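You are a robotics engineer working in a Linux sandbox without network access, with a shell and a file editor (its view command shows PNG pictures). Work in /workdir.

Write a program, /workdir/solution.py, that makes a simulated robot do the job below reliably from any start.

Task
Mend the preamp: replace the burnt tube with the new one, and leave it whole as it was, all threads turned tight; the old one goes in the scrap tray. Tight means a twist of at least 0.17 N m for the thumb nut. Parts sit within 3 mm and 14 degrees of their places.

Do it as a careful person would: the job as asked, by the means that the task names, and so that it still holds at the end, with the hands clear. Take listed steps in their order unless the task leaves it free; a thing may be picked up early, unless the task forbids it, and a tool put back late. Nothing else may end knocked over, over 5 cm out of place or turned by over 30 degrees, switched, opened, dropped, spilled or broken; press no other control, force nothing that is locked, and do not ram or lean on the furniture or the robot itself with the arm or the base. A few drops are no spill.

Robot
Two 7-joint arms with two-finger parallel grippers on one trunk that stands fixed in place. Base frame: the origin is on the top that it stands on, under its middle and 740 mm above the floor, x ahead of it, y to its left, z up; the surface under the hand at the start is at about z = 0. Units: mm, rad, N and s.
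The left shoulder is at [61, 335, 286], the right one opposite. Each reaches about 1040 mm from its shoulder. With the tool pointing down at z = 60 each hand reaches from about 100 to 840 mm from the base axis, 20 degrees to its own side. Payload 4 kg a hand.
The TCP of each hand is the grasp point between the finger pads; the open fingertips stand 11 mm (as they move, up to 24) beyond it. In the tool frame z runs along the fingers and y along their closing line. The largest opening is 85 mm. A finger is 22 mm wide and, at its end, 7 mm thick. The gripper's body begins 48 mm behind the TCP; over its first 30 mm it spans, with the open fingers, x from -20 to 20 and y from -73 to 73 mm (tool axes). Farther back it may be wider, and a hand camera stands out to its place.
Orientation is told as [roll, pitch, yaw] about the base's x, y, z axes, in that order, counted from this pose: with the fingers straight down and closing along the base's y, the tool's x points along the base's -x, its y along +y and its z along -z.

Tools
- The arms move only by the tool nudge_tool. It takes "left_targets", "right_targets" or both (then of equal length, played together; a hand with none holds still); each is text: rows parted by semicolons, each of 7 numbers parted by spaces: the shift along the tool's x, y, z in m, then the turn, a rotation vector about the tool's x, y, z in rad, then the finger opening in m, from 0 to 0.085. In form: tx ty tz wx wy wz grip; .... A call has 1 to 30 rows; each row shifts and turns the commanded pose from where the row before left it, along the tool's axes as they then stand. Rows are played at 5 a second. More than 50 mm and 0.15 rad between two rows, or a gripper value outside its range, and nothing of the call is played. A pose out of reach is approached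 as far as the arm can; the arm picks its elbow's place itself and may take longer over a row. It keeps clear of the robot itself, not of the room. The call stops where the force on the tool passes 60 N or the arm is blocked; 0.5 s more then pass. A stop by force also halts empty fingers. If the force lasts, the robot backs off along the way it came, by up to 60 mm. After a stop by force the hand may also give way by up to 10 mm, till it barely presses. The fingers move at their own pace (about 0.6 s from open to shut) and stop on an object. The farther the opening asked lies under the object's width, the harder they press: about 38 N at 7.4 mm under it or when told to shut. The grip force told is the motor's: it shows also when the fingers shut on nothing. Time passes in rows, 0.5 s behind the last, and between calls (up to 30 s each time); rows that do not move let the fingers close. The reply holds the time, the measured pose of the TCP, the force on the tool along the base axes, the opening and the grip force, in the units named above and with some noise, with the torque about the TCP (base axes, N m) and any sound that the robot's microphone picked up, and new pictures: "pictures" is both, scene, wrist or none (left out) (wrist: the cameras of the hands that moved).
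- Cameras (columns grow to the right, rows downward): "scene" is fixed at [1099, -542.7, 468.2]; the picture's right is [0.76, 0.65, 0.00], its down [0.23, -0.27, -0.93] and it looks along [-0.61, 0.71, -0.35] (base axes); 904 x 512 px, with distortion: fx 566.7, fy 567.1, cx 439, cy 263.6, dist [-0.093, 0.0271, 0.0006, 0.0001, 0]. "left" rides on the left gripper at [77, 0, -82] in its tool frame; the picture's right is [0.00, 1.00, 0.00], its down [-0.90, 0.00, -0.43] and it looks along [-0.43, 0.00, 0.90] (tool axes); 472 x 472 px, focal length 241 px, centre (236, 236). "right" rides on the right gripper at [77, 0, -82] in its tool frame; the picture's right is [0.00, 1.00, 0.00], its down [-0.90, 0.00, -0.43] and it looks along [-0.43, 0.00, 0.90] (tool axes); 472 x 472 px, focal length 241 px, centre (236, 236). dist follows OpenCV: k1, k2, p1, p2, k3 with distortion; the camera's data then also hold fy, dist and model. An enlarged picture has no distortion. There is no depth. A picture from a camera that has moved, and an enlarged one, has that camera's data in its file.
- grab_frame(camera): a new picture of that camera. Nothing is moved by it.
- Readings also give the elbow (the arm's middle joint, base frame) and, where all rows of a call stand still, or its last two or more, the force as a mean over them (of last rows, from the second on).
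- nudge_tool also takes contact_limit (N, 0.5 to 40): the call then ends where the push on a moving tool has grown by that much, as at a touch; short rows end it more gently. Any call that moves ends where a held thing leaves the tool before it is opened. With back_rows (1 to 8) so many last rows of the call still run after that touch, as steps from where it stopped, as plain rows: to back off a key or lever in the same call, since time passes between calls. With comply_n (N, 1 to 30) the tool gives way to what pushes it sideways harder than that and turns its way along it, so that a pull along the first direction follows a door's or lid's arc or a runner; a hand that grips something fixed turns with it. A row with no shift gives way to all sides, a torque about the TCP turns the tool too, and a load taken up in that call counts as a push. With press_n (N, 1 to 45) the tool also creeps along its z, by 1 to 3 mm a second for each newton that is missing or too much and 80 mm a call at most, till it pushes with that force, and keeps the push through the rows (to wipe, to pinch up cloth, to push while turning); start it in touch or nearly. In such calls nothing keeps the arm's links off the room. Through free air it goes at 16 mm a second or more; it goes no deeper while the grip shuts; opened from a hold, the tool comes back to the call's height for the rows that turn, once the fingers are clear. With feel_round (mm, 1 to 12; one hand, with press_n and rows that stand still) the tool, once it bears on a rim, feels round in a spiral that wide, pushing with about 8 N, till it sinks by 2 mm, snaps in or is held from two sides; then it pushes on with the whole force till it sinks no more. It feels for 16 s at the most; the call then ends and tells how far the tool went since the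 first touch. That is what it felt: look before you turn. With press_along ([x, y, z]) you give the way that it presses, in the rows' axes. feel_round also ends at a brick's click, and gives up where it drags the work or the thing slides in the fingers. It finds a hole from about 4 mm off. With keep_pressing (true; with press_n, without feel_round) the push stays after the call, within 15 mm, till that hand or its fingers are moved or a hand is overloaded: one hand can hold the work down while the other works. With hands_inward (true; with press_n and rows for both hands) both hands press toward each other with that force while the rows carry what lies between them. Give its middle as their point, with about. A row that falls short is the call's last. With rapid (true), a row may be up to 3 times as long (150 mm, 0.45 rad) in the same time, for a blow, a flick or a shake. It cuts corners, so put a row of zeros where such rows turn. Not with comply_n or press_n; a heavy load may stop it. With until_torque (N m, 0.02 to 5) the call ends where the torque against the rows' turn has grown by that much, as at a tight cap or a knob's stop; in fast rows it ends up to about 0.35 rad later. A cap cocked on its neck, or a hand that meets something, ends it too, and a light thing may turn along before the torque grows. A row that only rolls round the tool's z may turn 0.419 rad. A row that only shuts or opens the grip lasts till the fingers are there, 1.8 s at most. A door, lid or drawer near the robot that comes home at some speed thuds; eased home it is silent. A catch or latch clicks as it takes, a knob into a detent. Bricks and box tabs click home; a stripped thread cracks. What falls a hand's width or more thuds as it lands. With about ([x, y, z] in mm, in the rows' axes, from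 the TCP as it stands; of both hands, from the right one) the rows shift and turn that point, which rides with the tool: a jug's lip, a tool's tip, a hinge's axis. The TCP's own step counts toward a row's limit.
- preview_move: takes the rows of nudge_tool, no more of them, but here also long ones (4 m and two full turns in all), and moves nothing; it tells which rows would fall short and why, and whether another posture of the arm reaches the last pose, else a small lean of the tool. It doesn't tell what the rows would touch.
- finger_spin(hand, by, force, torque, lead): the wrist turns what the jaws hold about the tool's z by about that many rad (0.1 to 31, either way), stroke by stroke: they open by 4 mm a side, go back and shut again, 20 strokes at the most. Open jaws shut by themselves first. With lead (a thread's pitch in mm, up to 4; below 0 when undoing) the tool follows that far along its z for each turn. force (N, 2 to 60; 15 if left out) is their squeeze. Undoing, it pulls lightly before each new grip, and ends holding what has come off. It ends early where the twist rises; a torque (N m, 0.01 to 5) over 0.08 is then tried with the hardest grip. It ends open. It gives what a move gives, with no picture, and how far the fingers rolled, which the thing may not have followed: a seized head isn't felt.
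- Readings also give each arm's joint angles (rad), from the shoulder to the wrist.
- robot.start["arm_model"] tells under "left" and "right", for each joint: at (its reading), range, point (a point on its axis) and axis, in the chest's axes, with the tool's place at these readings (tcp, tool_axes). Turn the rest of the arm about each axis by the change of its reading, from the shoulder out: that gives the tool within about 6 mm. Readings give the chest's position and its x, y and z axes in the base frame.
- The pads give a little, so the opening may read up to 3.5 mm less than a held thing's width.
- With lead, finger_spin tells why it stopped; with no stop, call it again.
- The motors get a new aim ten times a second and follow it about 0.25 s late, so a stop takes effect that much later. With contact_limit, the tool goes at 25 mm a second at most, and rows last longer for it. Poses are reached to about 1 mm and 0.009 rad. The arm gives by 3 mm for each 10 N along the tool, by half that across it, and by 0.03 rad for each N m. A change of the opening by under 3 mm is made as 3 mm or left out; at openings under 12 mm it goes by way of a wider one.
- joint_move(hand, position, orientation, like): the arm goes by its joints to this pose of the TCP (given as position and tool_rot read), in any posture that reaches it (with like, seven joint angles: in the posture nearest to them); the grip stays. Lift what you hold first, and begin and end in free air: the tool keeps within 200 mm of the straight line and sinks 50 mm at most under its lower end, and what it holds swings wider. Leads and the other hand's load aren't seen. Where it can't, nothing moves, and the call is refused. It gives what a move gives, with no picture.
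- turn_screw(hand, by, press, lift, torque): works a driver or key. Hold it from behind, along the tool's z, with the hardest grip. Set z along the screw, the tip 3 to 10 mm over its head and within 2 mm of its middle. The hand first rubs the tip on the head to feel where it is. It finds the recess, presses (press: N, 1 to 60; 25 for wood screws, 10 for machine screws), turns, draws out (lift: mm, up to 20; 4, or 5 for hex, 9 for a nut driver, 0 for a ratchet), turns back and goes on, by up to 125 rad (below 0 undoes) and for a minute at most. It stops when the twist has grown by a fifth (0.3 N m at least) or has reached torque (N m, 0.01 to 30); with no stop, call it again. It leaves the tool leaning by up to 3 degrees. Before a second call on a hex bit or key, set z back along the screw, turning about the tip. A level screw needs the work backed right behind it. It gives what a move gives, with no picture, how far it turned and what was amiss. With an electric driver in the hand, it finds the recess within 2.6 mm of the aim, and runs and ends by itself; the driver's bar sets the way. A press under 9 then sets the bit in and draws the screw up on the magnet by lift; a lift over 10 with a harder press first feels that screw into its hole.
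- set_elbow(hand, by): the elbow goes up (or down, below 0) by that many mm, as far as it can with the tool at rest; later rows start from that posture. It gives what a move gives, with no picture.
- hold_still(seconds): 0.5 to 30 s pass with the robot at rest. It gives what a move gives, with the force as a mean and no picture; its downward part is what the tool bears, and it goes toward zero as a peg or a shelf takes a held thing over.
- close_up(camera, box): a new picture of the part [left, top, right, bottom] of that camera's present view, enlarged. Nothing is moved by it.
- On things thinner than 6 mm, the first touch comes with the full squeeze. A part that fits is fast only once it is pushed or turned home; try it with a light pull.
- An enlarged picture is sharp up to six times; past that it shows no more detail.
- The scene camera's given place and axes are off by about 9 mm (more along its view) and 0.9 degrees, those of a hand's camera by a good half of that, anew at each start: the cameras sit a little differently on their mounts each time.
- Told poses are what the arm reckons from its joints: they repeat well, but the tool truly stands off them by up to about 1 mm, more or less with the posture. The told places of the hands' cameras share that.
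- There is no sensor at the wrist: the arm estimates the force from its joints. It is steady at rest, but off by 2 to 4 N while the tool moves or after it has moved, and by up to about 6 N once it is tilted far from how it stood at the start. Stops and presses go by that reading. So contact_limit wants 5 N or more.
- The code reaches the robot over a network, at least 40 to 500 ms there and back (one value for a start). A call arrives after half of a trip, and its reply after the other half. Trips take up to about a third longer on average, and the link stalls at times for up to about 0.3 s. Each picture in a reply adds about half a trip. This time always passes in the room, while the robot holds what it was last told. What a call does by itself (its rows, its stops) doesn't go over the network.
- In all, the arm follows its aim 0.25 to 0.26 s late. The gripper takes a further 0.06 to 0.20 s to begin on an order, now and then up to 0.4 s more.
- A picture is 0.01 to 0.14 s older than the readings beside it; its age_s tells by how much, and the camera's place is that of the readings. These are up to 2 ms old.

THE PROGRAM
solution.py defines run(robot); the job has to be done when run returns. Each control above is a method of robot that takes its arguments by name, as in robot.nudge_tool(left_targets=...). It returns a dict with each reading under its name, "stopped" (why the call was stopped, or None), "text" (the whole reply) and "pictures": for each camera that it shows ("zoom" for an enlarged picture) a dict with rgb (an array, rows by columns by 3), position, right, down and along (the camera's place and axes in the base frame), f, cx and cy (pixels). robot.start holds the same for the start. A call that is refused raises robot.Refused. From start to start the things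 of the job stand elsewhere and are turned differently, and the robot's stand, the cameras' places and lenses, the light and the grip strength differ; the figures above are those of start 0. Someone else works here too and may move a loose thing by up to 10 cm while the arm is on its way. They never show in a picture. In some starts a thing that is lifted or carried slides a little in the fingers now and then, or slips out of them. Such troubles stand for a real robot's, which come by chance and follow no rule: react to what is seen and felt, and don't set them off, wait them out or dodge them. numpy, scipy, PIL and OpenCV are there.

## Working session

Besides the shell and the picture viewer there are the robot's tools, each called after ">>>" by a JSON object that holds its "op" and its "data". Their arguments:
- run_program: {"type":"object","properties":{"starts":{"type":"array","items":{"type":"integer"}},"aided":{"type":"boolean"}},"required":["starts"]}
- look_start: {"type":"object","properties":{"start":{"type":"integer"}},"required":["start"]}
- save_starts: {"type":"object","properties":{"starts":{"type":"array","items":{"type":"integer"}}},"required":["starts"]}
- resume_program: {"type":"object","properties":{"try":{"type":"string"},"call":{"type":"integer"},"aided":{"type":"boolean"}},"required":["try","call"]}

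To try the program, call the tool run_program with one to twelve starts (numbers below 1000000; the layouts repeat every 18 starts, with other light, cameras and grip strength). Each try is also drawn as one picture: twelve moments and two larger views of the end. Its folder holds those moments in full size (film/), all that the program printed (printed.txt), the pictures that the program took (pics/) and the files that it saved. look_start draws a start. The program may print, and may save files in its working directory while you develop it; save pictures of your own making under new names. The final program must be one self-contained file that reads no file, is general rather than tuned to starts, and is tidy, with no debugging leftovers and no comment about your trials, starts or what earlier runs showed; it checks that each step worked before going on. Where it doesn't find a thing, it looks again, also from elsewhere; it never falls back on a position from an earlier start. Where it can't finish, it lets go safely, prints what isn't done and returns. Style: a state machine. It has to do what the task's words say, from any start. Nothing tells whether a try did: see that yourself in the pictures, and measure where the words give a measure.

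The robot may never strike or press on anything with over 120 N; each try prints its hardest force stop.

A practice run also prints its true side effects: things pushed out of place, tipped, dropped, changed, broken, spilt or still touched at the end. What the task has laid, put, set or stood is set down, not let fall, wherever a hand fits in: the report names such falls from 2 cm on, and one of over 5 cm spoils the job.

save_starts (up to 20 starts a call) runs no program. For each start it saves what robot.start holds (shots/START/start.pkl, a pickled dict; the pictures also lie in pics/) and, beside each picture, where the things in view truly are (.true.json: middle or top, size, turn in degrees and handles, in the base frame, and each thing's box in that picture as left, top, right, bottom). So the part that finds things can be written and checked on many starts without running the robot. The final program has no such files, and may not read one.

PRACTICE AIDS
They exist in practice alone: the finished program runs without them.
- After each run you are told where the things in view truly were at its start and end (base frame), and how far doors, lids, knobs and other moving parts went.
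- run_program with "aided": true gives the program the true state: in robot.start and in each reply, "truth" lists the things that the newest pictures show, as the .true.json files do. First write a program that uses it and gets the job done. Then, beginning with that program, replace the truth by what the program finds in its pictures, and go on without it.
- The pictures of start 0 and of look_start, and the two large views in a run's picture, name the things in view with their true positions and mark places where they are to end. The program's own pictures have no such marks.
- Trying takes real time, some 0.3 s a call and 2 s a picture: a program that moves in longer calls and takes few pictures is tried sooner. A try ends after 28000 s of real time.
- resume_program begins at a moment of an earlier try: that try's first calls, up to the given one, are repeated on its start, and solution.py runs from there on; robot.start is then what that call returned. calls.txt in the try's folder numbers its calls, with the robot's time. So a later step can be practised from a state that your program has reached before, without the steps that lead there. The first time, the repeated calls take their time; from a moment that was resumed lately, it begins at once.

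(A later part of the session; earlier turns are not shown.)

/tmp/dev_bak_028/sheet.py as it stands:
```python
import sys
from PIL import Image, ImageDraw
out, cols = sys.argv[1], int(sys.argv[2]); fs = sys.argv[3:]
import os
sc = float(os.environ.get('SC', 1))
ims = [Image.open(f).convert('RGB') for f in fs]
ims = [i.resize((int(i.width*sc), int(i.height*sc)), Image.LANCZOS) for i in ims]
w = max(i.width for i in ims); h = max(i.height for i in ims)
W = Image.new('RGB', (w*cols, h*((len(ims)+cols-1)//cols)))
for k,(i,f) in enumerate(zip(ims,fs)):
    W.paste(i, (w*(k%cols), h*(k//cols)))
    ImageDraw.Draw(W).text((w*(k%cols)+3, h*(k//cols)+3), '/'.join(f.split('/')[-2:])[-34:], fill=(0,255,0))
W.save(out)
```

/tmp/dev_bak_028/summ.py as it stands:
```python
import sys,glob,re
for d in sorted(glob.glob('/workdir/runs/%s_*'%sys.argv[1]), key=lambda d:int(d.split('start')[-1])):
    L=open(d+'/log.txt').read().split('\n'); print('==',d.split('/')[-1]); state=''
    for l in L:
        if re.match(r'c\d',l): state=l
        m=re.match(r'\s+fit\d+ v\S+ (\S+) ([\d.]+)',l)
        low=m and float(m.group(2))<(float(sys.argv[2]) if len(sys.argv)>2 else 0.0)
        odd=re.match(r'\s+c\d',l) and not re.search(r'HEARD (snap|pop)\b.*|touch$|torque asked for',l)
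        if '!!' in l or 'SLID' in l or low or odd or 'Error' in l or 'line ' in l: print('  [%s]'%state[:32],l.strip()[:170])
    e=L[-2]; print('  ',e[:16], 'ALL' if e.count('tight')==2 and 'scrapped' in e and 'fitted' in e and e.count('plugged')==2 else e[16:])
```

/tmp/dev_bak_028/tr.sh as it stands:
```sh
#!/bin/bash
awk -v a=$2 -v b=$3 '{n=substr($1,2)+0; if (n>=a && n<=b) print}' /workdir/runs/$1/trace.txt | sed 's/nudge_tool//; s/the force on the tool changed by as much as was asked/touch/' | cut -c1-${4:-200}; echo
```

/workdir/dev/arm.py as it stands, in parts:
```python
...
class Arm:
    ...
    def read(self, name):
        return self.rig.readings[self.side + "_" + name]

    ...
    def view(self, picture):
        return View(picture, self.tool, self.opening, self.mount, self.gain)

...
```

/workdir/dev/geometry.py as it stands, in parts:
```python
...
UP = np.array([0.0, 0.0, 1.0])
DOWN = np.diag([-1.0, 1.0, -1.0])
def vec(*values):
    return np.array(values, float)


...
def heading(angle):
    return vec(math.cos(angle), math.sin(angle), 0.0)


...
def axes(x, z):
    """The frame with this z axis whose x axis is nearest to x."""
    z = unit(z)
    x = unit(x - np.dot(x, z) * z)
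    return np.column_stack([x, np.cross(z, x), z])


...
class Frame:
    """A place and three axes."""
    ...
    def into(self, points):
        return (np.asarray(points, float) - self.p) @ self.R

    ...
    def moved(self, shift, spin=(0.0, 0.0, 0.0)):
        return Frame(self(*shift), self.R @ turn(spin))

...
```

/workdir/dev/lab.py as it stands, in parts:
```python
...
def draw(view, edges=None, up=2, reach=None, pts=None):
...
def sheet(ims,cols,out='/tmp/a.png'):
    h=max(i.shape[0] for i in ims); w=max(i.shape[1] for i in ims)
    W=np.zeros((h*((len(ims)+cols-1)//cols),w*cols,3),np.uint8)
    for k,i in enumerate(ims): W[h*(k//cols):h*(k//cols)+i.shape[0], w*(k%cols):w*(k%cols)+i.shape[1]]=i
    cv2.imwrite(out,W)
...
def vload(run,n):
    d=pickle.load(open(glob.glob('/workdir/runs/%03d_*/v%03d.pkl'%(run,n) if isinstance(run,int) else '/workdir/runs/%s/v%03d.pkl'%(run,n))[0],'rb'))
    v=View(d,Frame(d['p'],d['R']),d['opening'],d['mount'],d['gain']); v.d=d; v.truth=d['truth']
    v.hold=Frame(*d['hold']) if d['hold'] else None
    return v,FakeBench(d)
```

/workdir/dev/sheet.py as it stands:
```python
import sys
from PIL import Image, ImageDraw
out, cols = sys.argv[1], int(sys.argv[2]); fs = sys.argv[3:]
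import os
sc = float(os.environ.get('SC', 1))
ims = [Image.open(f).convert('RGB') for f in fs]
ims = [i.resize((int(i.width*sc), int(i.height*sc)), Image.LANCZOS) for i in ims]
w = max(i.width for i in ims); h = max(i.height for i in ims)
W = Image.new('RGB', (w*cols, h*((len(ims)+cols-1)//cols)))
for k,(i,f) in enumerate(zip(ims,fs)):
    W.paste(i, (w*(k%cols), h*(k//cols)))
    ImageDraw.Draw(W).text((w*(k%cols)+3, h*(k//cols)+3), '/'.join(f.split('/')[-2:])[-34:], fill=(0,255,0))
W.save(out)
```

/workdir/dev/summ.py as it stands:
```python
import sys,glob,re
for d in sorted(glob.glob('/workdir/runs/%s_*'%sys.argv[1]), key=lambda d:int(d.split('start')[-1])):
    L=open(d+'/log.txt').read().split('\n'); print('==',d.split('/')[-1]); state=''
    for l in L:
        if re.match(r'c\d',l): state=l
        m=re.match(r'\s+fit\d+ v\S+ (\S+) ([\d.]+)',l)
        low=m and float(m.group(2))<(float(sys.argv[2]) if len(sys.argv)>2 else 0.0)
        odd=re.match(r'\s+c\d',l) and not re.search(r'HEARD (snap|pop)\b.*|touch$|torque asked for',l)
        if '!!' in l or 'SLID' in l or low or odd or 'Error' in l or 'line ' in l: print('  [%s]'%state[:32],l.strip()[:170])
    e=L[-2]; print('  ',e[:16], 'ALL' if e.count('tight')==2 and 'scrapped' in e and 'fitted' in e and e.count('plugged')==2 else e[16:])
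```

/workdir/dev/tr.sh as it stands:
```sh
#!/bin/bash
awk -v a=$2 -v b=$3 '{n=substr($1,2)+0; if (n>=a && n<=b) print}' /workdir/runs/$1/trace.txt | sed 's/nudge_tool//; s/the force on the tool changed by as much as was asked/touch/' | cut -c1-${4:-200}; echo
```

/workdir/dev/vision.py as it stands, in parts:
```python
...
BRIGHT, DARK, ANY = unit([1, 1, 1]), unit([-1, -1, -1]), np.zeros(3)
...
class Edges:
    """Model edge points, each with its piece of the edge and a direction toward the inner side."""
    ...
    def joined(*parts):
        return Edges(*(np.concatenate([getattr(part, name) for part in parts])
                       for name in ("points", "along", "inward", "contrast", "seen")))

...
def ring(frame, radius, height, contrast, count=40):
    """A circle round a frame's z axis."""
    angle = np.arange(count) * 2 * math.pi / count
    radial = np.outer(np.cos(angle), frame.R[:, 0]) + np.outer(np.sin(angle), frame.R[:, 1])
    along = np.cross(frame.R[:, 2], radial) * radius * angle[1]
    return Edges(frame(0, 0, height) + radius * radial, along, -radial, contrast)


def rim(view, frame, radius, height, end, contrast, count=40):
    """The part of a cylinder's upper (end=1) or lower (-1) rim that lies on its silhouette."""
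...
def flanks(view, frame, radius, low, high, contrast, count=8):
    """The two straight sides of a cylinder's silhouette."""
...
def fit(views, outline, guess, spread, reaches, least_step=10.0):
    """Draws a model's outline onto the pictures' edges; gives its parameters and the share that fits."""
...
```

```bash
cd /workdir/dev && python3 summ.py 031 0.5 | grep -E "==|SLID" | cut -c1-150; sed -n '/take_nut left/,$p' ../runs/031_start60/log.txt | cut -c1-150 | head -40; echo; sed -n '/take_nut right/,$p' ../runs/031_start65/log.txt | cut -c1-150 | head -70
```

```text
== 031_start54
== 031_start55
== 031_start56
== 031_start57
  [c143 t438 scrap_old_tube right] fit036 v031 see_load:burnt_tube 0.71 [ 5.9 -0.  -0.7] [0.2 0.2 0.2] SLID
== 031_start58
== 031_start59
== 031_start60
  [c153 t500 scrap_old_tube right] fit037 v033 see_load:burnt_tube 0.56 [ 6.8 -0.1 -4.4] [-0.   1.6 -0.1] SLID
== 031_start61
== 031_start62
== 031_start63
== 031_start64
== 031_start65
c287 t868 take_nut left thumb nut
   fit063 v052 take_nut:left_thumb_nut 0.87 [-0.4 -0.8  0. ] [0. 0. 0.] 
c296 t885 start_nut left
   c297 left [560.6 153.2 136.5] [-1.5 -1.7  0. ] 12.7  stopped in row 5 (left hand): the held thing left the tool
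   !! c297 the left thumb nut has left the fingers
c297 t887 refind_nut left thumb nut
   fit064 v053 see_nut_on_stud 0.41 [-3.24 -0.59  0.65 -0.48 -0.28 86.82]
   fit065 v053 see_nut_on_stud:left_thumb_nut 0.13 [ 3.81 -0.13]
   !! c300 the left thumb nut is not seen on its stud
   fit066 v057 recognise:left_thumb_nut 0.33 [ 1.2 -2.6  0. ] [0. 0. 0.] 
   fit067 v060 recognise:left_thumb_nut 0.35 [0.7 0.3 0. ] [0. 0. 0.] 
   !! c329 the left thumb nut is nowhere to be seen
c329 t962 refind_nut left thumb nut
   fit068 v066 see_nut_on_stud 0.40 [-3.05 -0.78  0.72 -0.41 -0.18 87.18]
   fit069 v066 see_nut_on_stud:left_thumb_nut 0.15 [ 1.67 -0.33]
   !! c333 the left thumb nut is not seen on its stud
   fit070 v070 recognise:left_thumb_nut 0.33 [ 1.3 -2.1  0. ] [0. 0. 0.] 
   fit071 v073 recognise:left_thumb_nut 0.41 [0.1 0.4 0. ] [0. 0. 0.] 
   !! c361 the left thumb nut is nowhere to be seen
c361 t1042 refind_nut left thumb nut
   fit072 v079 see_nut_on_stud 0.41 [-3.37 -0.11  0.67 -0.4  -0.24 86.94]
   fit073 v079 see_nut_on_stud:left_thumb_nut 0.13 [1.61 0.93]
   !! c365 the left thumb nut is not seen on its stud
   fit074 v082 recognise:left_thumb_nut 0.38 [ 0.8 -0.5  0. ] [0. 0. 0.] 
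   fit075 v084 recognise:left_thumb_nut 0.36 [ 0.3 -0.2  0. ] [0. 0. 0.] 
   !! c393 the left thumb nut is nowhere to be seen
c393 t1125 refind_nut left thumb nut
end c395 t1131 [('cage', 'fitted'), ('new tube', 'plugged'), ('good tube', 'plugged'), ('burnt tube', 'scrapped'), ('right thumb nut', 'tight'), ('lef

c223 t594 take_nut right thumb nut
   fit054 v043 take_nut:right_thumb_nut 1.00 [-0.3 -0.5  0. ] [0. 0. 0.] 
c230 t604 start_nut left
   c231 left [522.3 -20.2 136.3] [ 0.5 -0.8  0.1] 12.3  stopped in row 5 (left hand): the held thing left the tool
   !! c231 the right thumb nut has left the fingers
c231 t605 refind_nut right thumb nut
   fit055 v044 see_nut_on_stud 0.40 [ 0.18  0.74 -0.13 -0.15 -1.28 87.49]
   fit056 v044 see_nut_on_stud:right_thumb_nut 0.15 [2.65 0.86]
   !! c234 the right thumb nut is not seen on its stud
   fit057 v046 recognise:right_thumb_nut 0.50 [-4.3  2.   0. ] [0. 0. 0.] 
   fit058 v049 recognise:right_thumb_nut 0.62 [-1.5 -0.3  0. ] [0. 0. 0.] 
c245 t634 take_nut right thumb nut
   fit059 v050 take_nut:right_thumb_nut 0.46 [ 0.2 -1.5  0. ] [0. 0. 0.] 
   !! c248 the right thumb nut is no longer where it was seen
c248 t644 refind_nut right thumb nut
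   fit060 v054 recognise:right_thumb_nut 0.51 [-0.6 -0.4  0. ] [0. 0. 0.] 
c258 t666 take_nut right thumb nut
   fit061 v055 take_nut:right_thumb_nut 0.50 [ 0.2 -2.2  0. ] [0. 0. 0.] 
c266 t683 start_nut left
   fit062 v056 see_preamp:preamp 0.82 [-0.44  0.72 -0.11]
   fit063 v057 see_load:right_thumb_nut 0.52 [0.2 0.  0.7] [-0.   1.8  0. ] 
   fit064 v057 start_nut:stud 1.00 [-0.54 -0.05]
   c275 left [522.7 -21.  104.8] [0.1 0.9 1.7] 24.4  stopped in row 7 (left hand): touch
c280 t701 screw_nut right thumb nut
   fit065 v058 see_preamp:preamp 0.84 [ 0.58  0.3  -0.02]
   fit066 v059 see_nut_on_stud 0.59 [-0.24 -0.79 -0.29  0.51 -0.39 78.99]
   fit067 v059 see_nut_on_stud:right_thumb_nut 0.69 [-2.47  1.21]
   fit068 v060 see_nut_on_stud 0.60 [ 0.38  0.28 -0.29  0.24 -0.66 78.87]
   fit069 v060 see_nut_on_stud:right_thumb_nut 0.61 [-1.03  0.78]
   fit070 v061 see_nut_on_stud 0.40 [-0.68 -0.36 -0.38  0.13 -0.24 80.09]
   fit071 v061 see_nut_on_stud:right_thumb_nut 0.42 [-1.   -0.39]
   !! c298 the right thumb nut is not seen on its stud
c298 t749 screw_nut right thumb nut
   fit072 v062 see_preamp:preamp 0.78 [-1.21  0.36  0.62]
   fit073 v063 see_nut_on_stud 0.54 [-0.89 -1.21 -1.05  0.62 -0.07 78.57]
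   fit074 v063 see_nut_on_stud:right_thumb_nut 0.70 [-3.25  1.61]
   fit075 v064 see_nut_on_stud 0.51 [-0.09  0.19 -0.18  0.27 -0.27 78.01]
   fit076 v064 see_nut_on_stud:right_thumb_nut 0.61 [-0.37  0.  ]
   fit077 v065 see_nut_on_stud 0.60 [ 0.51  0.34  0.63 -0.31 -0.66 78.76]
   fit078 v065 see_nut_on_stud:right_thumb_nut 0.61 [1.03 0.68]
   fit079 v066 see_nut_on_stud 0.59 [-0.12 -0.34 -0.16 -0.45 -0.36 77.74]
   fit080 v066 see_nut_on_stud:right_thumb_nut 0.62 [ 0.21 -0.61]
   fit081 v067 see_nut_on_stud 0.56 [-0.27 -0.16  0.33 -0.63 -0.11 78.12]
   fit082 v067 see_nut_on_stud:right_thumb_nut 0.63 [ 1.12 -0.13]
   fit083 v068 see_nut_on_stud 0.60 [ 0.31  0.28 -0.35 -0.79 -0.6  77.78]
   fit084 v068 see_nut_on_stud:right_thumb_nut 0.67 [ 0.25 -0.37]
   fit085 v069 see_nut_on_stud 0.55 [ 0.11 -0.13 -0.09 -0.95 -0.42 77.79]
   fit086 v069 see_nut_on_stud:right_thumb_nut 0.56 [ 1.37 -1.34]
   fit087 v070 see_nut_on_stud 0.47 [-0.24 -0.05 -0.07 -0.56 -0.15 80.46]
   fit088 v070 see_nut_on_stud:right_thumb_nut 0.51 [ 0.71 -1.29]
   fit089 v071 see_nut_on_stud 0.58 [ 0.82  0.4   0.36 -0.21 -0.65 78.21]
   fit090 v071 see_nut_on_stud:right_thumb_nut 0.65 [ 1.18 -0.37]
   fit091 v072 see_nut_on_stud 0.52 [ 0.25  0.37  0.12 -0.04 -0.85 80.13]
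   fit092 v072 see_nut_on_stud:right_thumb_nut 0.59 [ 2.31 -0.97]
   fit093 v073 see_nut_on_stud 0.50 [-0.88 -0.61 -0.3  -0.59 -0.43 81.  ]
   fit094 v073 see_nut_on_stud:right_thumb_nut 0.55 [ 0.21 -0.38]
   !! c375 the right thumb nut does not get tight
c375 t1007 screw_nut right thumb nut
   fit095 v074 see_preamp:preamp 0.77 [-0.65  0.85  0.95]
   fit096 v075 see_nut_on_stud 0.56 [-0.29 -0.9  -0.83 -0.73 -0.37 79.22]
   fit097 v075 see_nut_on_stud:right_thumb_nut 0.61 [-1.61  1.23]
   fit098 v076 see_nut_on_stud 0.57 [ 0.47  0.36  0.2  -0.08 -0.7  78.05]
   fit099 v076 see_nut_on_stud:right_thumb_nut 0.66 [ 1.41 -0.54]
   fit100 v077 see_nut_on_stud 0.44 [ 0.02 -0.17  0.02  0.01 -0.6  79.58]
   fit101 v077 see_nut_on_stud:right_thumb_nut 0.40 [-0.56 -0.78]
   !! c393 the right thumb nut is not seen on its stud
c393 t1056 screw_nut right thumb nut
end c395 t1063 [('cage', 'fitted'), ('new tube', 'plugged'), ('good tube', 'plugged'), ('burnt tube', 'scrapped'), ('right thumb nut', 'threaded'), ('
```

```bash
cd /workdir/dev && SC=0.8 python3 sheet.py /tmp/a.png 4 ../runs/031_start60/f06[3467]_*.jpg ../runs/031_start65/f05[45789]_*.jpg ../runs/031_start65/f06[1368]_*.jpg;  ./tr.sh 031_start60 291 298 230; ./tr.sh 031_start65 225 232 230; ./tr.sh 031_start65 262 280 130
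```

```text
c291 t877.9  left 2 {} p [588.1 167.5 113.1] yaw 1.56 tilt 0.00 off [-1.7 -0.3  0.6] 0.008 F [-1.9 -1.5  0.3] Mz 0.10 o 32.5 g 0.0 j [ 0.48  0.77  0.34  1.4  -0.27  1.02 -1.64] | 
c292 t879.1  left 2 {} p [590.4 168.5 111.9] yaw 1.55 tilt 0.00 off [ 0.6  0.7 -0.6] 0.003 F [-2.7 -1.5  0. ] Mz 0.00 o 32.5 g 0.0 j [ 0.48  0.77  0.33  1.39 -0.27  1.02 -1.64] | 
c293 t880.3  left 2 {} p [589.7 167.9 112.2] yaw 1.55 tilt 0.00 off [ 0.5  0.8 -0.3] 0.003 F [-2.3 -1.1 -0.2] Mz -0.08 o 32.5 g 0.1 j [ 0.48  0.77  0.33  1.39 -0.27  1.02 -1.64] | 
c294 t882.5  left 7 {'contact_limit': 9.0} p [590.2 167.4  88.8] yaw 1.55 tilt 0.00 off [1.  0.3 1.3] 0.004 F [-2.8 -0.1  4. ] Mz 0.07 o 32.8 g 0.2 j [ 0.47  0.8   0.33  1.41 -0.28  0.97 -1.63] | 
c295 t884.0  left 2 {} p [590.4 167.2  89.6] yaw 1.54 tilt 0.00 off [1.2 0.1 2.1] 0.005 F [-2.2 -0.2  4.4] Mz 0.06 o 24.4 g 33.8 j [ 0.48  0.8   0.33  1.41 -0.28  0.97 -1.63] | 
c296 t885.2  left 2 {} p [589.  167.8  96.2] yaw 1.54 tilt 0.00 off [-0.2  0.7 -1.3] 0.004 F [-2.3 -0.4 -0.2] Mz -0.05 o 24.4 g 34.1 j [ 0.48  0.79  0.33  1.41 -0.28  0.99 -1.63] | 
c297 t886.8  left 5 {} p [560.6 153.2 136.5] yaw 1.54 tilt 0.00 off [ 0.7  0.4 -0.5] 0.005 F [-1.5 -1.7  0. ] Mz 0.02 o 12.7 g 0.1 j [ 0.54  0.69  0.35  1.46 -0.26  1.03 -1.68] | 
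c298 t888.6  left 5 {} p [560.5 153.  181.6] yaw 1.54 tilt 0.00 off [-0.1 -0.2  0.1] 0.002 F [-1.8 -1.  -1.5] Mz -0.02 o 12.7 g 0.2 j [ 0.55  0.64  0.36  1.4  -0.23  1.15 -1.7 ] | 

c226 t598.4  left 2 {} p [557.2  -6.1 111.7] yaw -0.78 tilt 0.01 off [-0.2  0.8 -0.8] 0.006 F [ 0.  -0.5  0.3] Mz 0.05 o 32.3 g 0.1 j [ 0.3   0.97 -0.68  1.15  0.58  1.22 -0.17] | 
c227 t599.4  left 2 {} p [557.   -7.1 111.6] yaw -0.78 tilt 0.01 off [-0.7  0.7 -0.9] 0.006 F [ 0.3 -0.7  0.9] Mz 0.03 o 32.3 g 0.0 j [ 0.3   0.97 -0.68  1.15  0.58  1.22 -0.17] | 
c228 t601.4  left 7 {'contact_limit': 9.0} p [557.2  -7.   89.2] yaw -0.78 tilt 0.01 off [-0.5  0.8  1.7] 0.005 F [-0.8  0.5  4.8] Mz 0.15 o 32.3 g 0.4 j [ 0.3   0.99 -0.66  1.17  0.59  1.17 -0.18] | 
c229 t602.6  left 2 {} p [556.6  -7.8  89.6] yaw -0.78 tilt 0.01 off [-1.1 -0.   2.1] 0.005 F [-0.2 -1.1  3.7] Mz 0.16 o 24.9 g 39.1 j [ 0.3   0.99 -0.66  1.17  0.59  1.17 -0.18] | 
c230 t603.7  left 2 {} p [557.7  -7.2  96.1] yaw -0.78 tilt 0.01 off [-0.   0.6 -1.4] 0.007 F [ 0.  -0.2 -1.3] Mz -0.06 o 24.9 g 38.8 j [ 0.3   0.99 -0.66  1.16  0.59  1.19 -0.18] | 
c231 t605.0  left 5 {} p [522.3 -20.2 136.3] yaw -0.78 tilt 0.01 off [-0.6  0.1 -0.7] 0.006 F [ 0.5 -0.8  0.1] Mz -0.08 o 12.3 g 0.1 j [ 0.33  0.89 -0.68  1.22  0.55  1.22 -0.23] | 
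c232 t606.7  left 5 {} p [522.4 -20.5 181.2] yaw -0.78 tilt 0.01 off [ 0.1 -0.3 -0.1] 0.002 F [-0.6 -1.6 -1.1] Mz -0.05 o 12.3 g 0.0 j [ 0.33  0.85 -0.69  1.15  0.52  1.32 -0.2 ] | 

c262 t678.0  left 2 {} p [555.6  -3.3 112.6] yaw -0.78 tilt 0.00 off [-0.7 -0.3  0.1] 0.003 F [1.8 0.5 0.9] Mz -0.01 o 32.3 g 0.0 
c263 t679.0  left 2 {} p [556.5  -3.2 112.5] yaw -0.78 tilt 0.00 off [-0.6 -0.6  0. ] 0.003 F [0.9 0.3 0.1] Mz 0.02 o 32.3 g 0.2 j
c264 t681.1  left 7 {'contact_limit': 9.0} p [556.9  -2.7  88.3] yaw -0.78 tilt 0.00 off [-0.2 -0.1  0.8] 0.004 F [0.3 0.4 1.2] Mz
c265 t682.3  left 2 {} p [556.8  -2.9  87.9] yaw -0.78 tilt 0.00 off [-0.3 -0.3  0.4] 0.004 F [ 0.5 -0.1  0.8] Mz 0.21 o 24.4 g 38
c266 t683.3  left 2 {} p [556.4  -2.8  97.4] yaw -0.78 tilt 0.00 off [-0.7 -0.2 -0.1] 0.004 F [ 0.7 -0.9 -1.1] Mz -0.02 o 24.4 g 3
c267 t685.0  left 5 {} p [522.2 -20.2 137.1] yaw -0.78 tilt 0.00 off [-0.7  0.1  0.1] 0.004 F [ 0.2 -0.7 -1.9] Mz -0.08 o 24.4 g 3
c270 t687.6  left 4 {} p [521.5 -21.9 108.5] yaw -0.78 tilt 0.03 off [-0.5 -0.9 -0.1] 0.004 F [ 2.3  0.4 -0.8] Mz 0.13 o 24.4 g 39
c271 t688.6  left 2 {} p [522.5 -20.4 108.4] yaw -0.78 tilt 0.03 off [-0.1 -0.2 -0.2] 0.004 F [ 2.2  0.2 -0.9] Mz 0.09 o 24.4 g 38
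c272 t689.6  left 2 {} p [521.3 -20.7 108.1] yaw -0.78 tilt 0.03 off [-0.8  0.1 -0.5] 0.004 F [ 2.1  0.5 -1.2] Mz 0.09 o 24.4 g 39
c273 t690.7  left 2 {} p [522.3 -21.6 108.1] yaw -0.78 tilt 0.03 off [-0.6 -0.4 -0.5] 0.004 F [ 1.   0.6 -0.6] Mz 0.11 o 24.4 g 39
c274 t691.7  left 2 {} p [522.4 -20.5 109.2] yaw -0.78 tilt 0.03 off [-0.2  0.1  0.6] 0.004 F [ 0.3  0.6 -0.4] Mz 0.09 o 24.4 g 38
c275 t693.8  left 12 {'contact_limit': 7.0} p [522.7 -21.  104.8] yaw -0.78 tilt 0.03 off [ 0.1 -0.4 13.2] 0.003 F [0.1 0.9 1.7] M
c276 t694.8  left 2 {} p [522.5 -21.  108.3] yaw -0.78 tilt 0.03 off [-0.2  0.  -0.5] 0.001 F [ 0.1  0.8 -0.2] Mz 0.05 o 24.4 g 38
c277 t695.9  left 2 {} p [522.4 -22.  108. ] yaw -0.78 tilt 0.03 off [-0.6 -0.  -0.6] 0.004 F [0.4 0.5 0. ] Mz 0.06 o 24.4 g 39.1 
c278 t696.9  left 2 {} p [523.2 -21.9 107.7] yaw -0.78 tilt 0.03 off [-0.5  0.2 -0.9] 0.004 F [0.4 0.1 0.3] Mz 0.06 o 24.4 g 38.3 
c279 t699.9  left 12 {'contact_limit': 7.0} p [523.6 -22.2  91. ] yaw -0.78 tilt 0.03 off [-0.1 -0.2 -0.5] 0.004 F [-0.9 -0.8  0.8
c280 t701.2  left 2 {} p [523.7 -22.2  90.9] yaw -0.78 tilt 0.04 off [-0.  -0.2 -0.6] 0.005 F [-0.5 -0.7  0.6] Mz 0.05 o 32.3 g 0.
```

View /tmp/a.png

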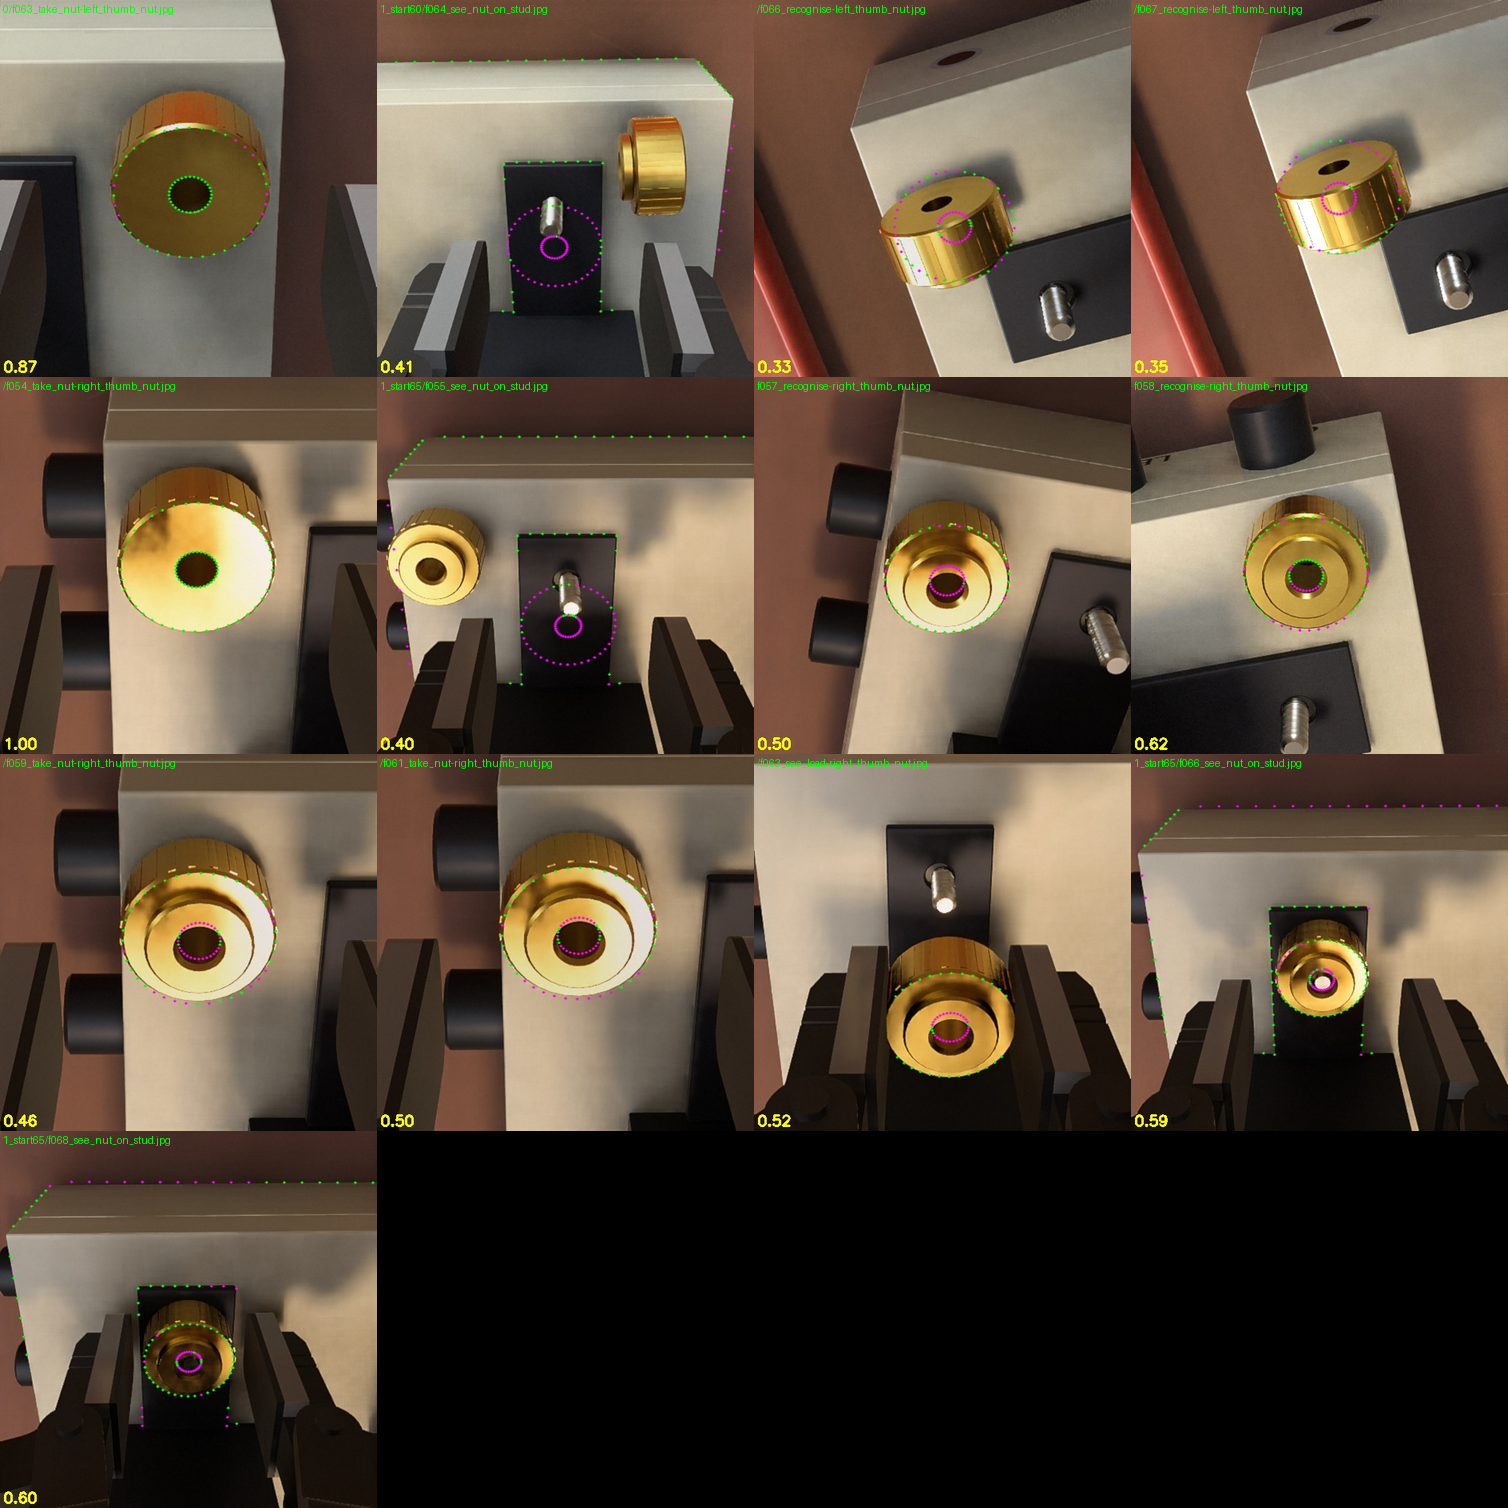

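```bash
cd /workdir/dev && cat > t16.py <<'E'
exec(open('lab.py').read())
up=[vload('031_start65',n) for n in (46,49,50,54,55)]
views=[v for v,b in up]
def outline(v,view):
    f=Frame(vec(v[0],v[1],63.0),DOWN)
    return Edges.joined(ring(f,v[2],-v[3],ANY),ring(f,v[4],-v[5],ANY),ring(f,v[6],-v[5],DARK,32))
p=up[2][1].nuts[0].frame.p; print(p)
v,s=fit(views,outline,[p[0],p[1],12.05,11.5,8.3,15,3.6],[2,2,.5,1,.5,1,.3],(2,1.5,1,.6,.4,.3)); print(v,s)
ims=[draw(w,outline(v,w),1,0.3) for w in views[:3]]
side=[vload('031_start60',n) for n in (53,57,60,70,73)]
views=[v for v,b in side]
def outline2(q,view):
    f=Frame(vec(*q[:3]),axes(UP,heading(q[3]))).moved((0,0,7.5))
    top=f.into(view.eye)[2]>0
    parts=[flanks(view,f,q[4],-q[5]+1,-1,ANY),rim(view,f,q[4],-q[5]+0.4,-1,ANY), ring(f,12.05,0,ANY), ring(f,3.33,0,DARK)]
    parts[2].seen&=top; parts[3].seen&=top
    return Edges.joined(*parts)
q,s=fit(views,outline2,[581,170,75.4,0,12.4,11.5],[2,2,1,.1,.5,1],(3,2,1.5,1,.6,.4,.3)); print(q,s)
ims+=[draw(w,outline2(q,w),1,0.3) for w in views[:3]]
sheet(ims,3)
E
python3 t16.py
```

```text
[556.02  -1.27  78.  ]
[554.87  -1.76  12.09  11.58   8.42  14.67   4.15] 0.7779282338278634
[581.92 169.53  75.95   0.03  12.45  12.17] 0.6771971612389178
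```

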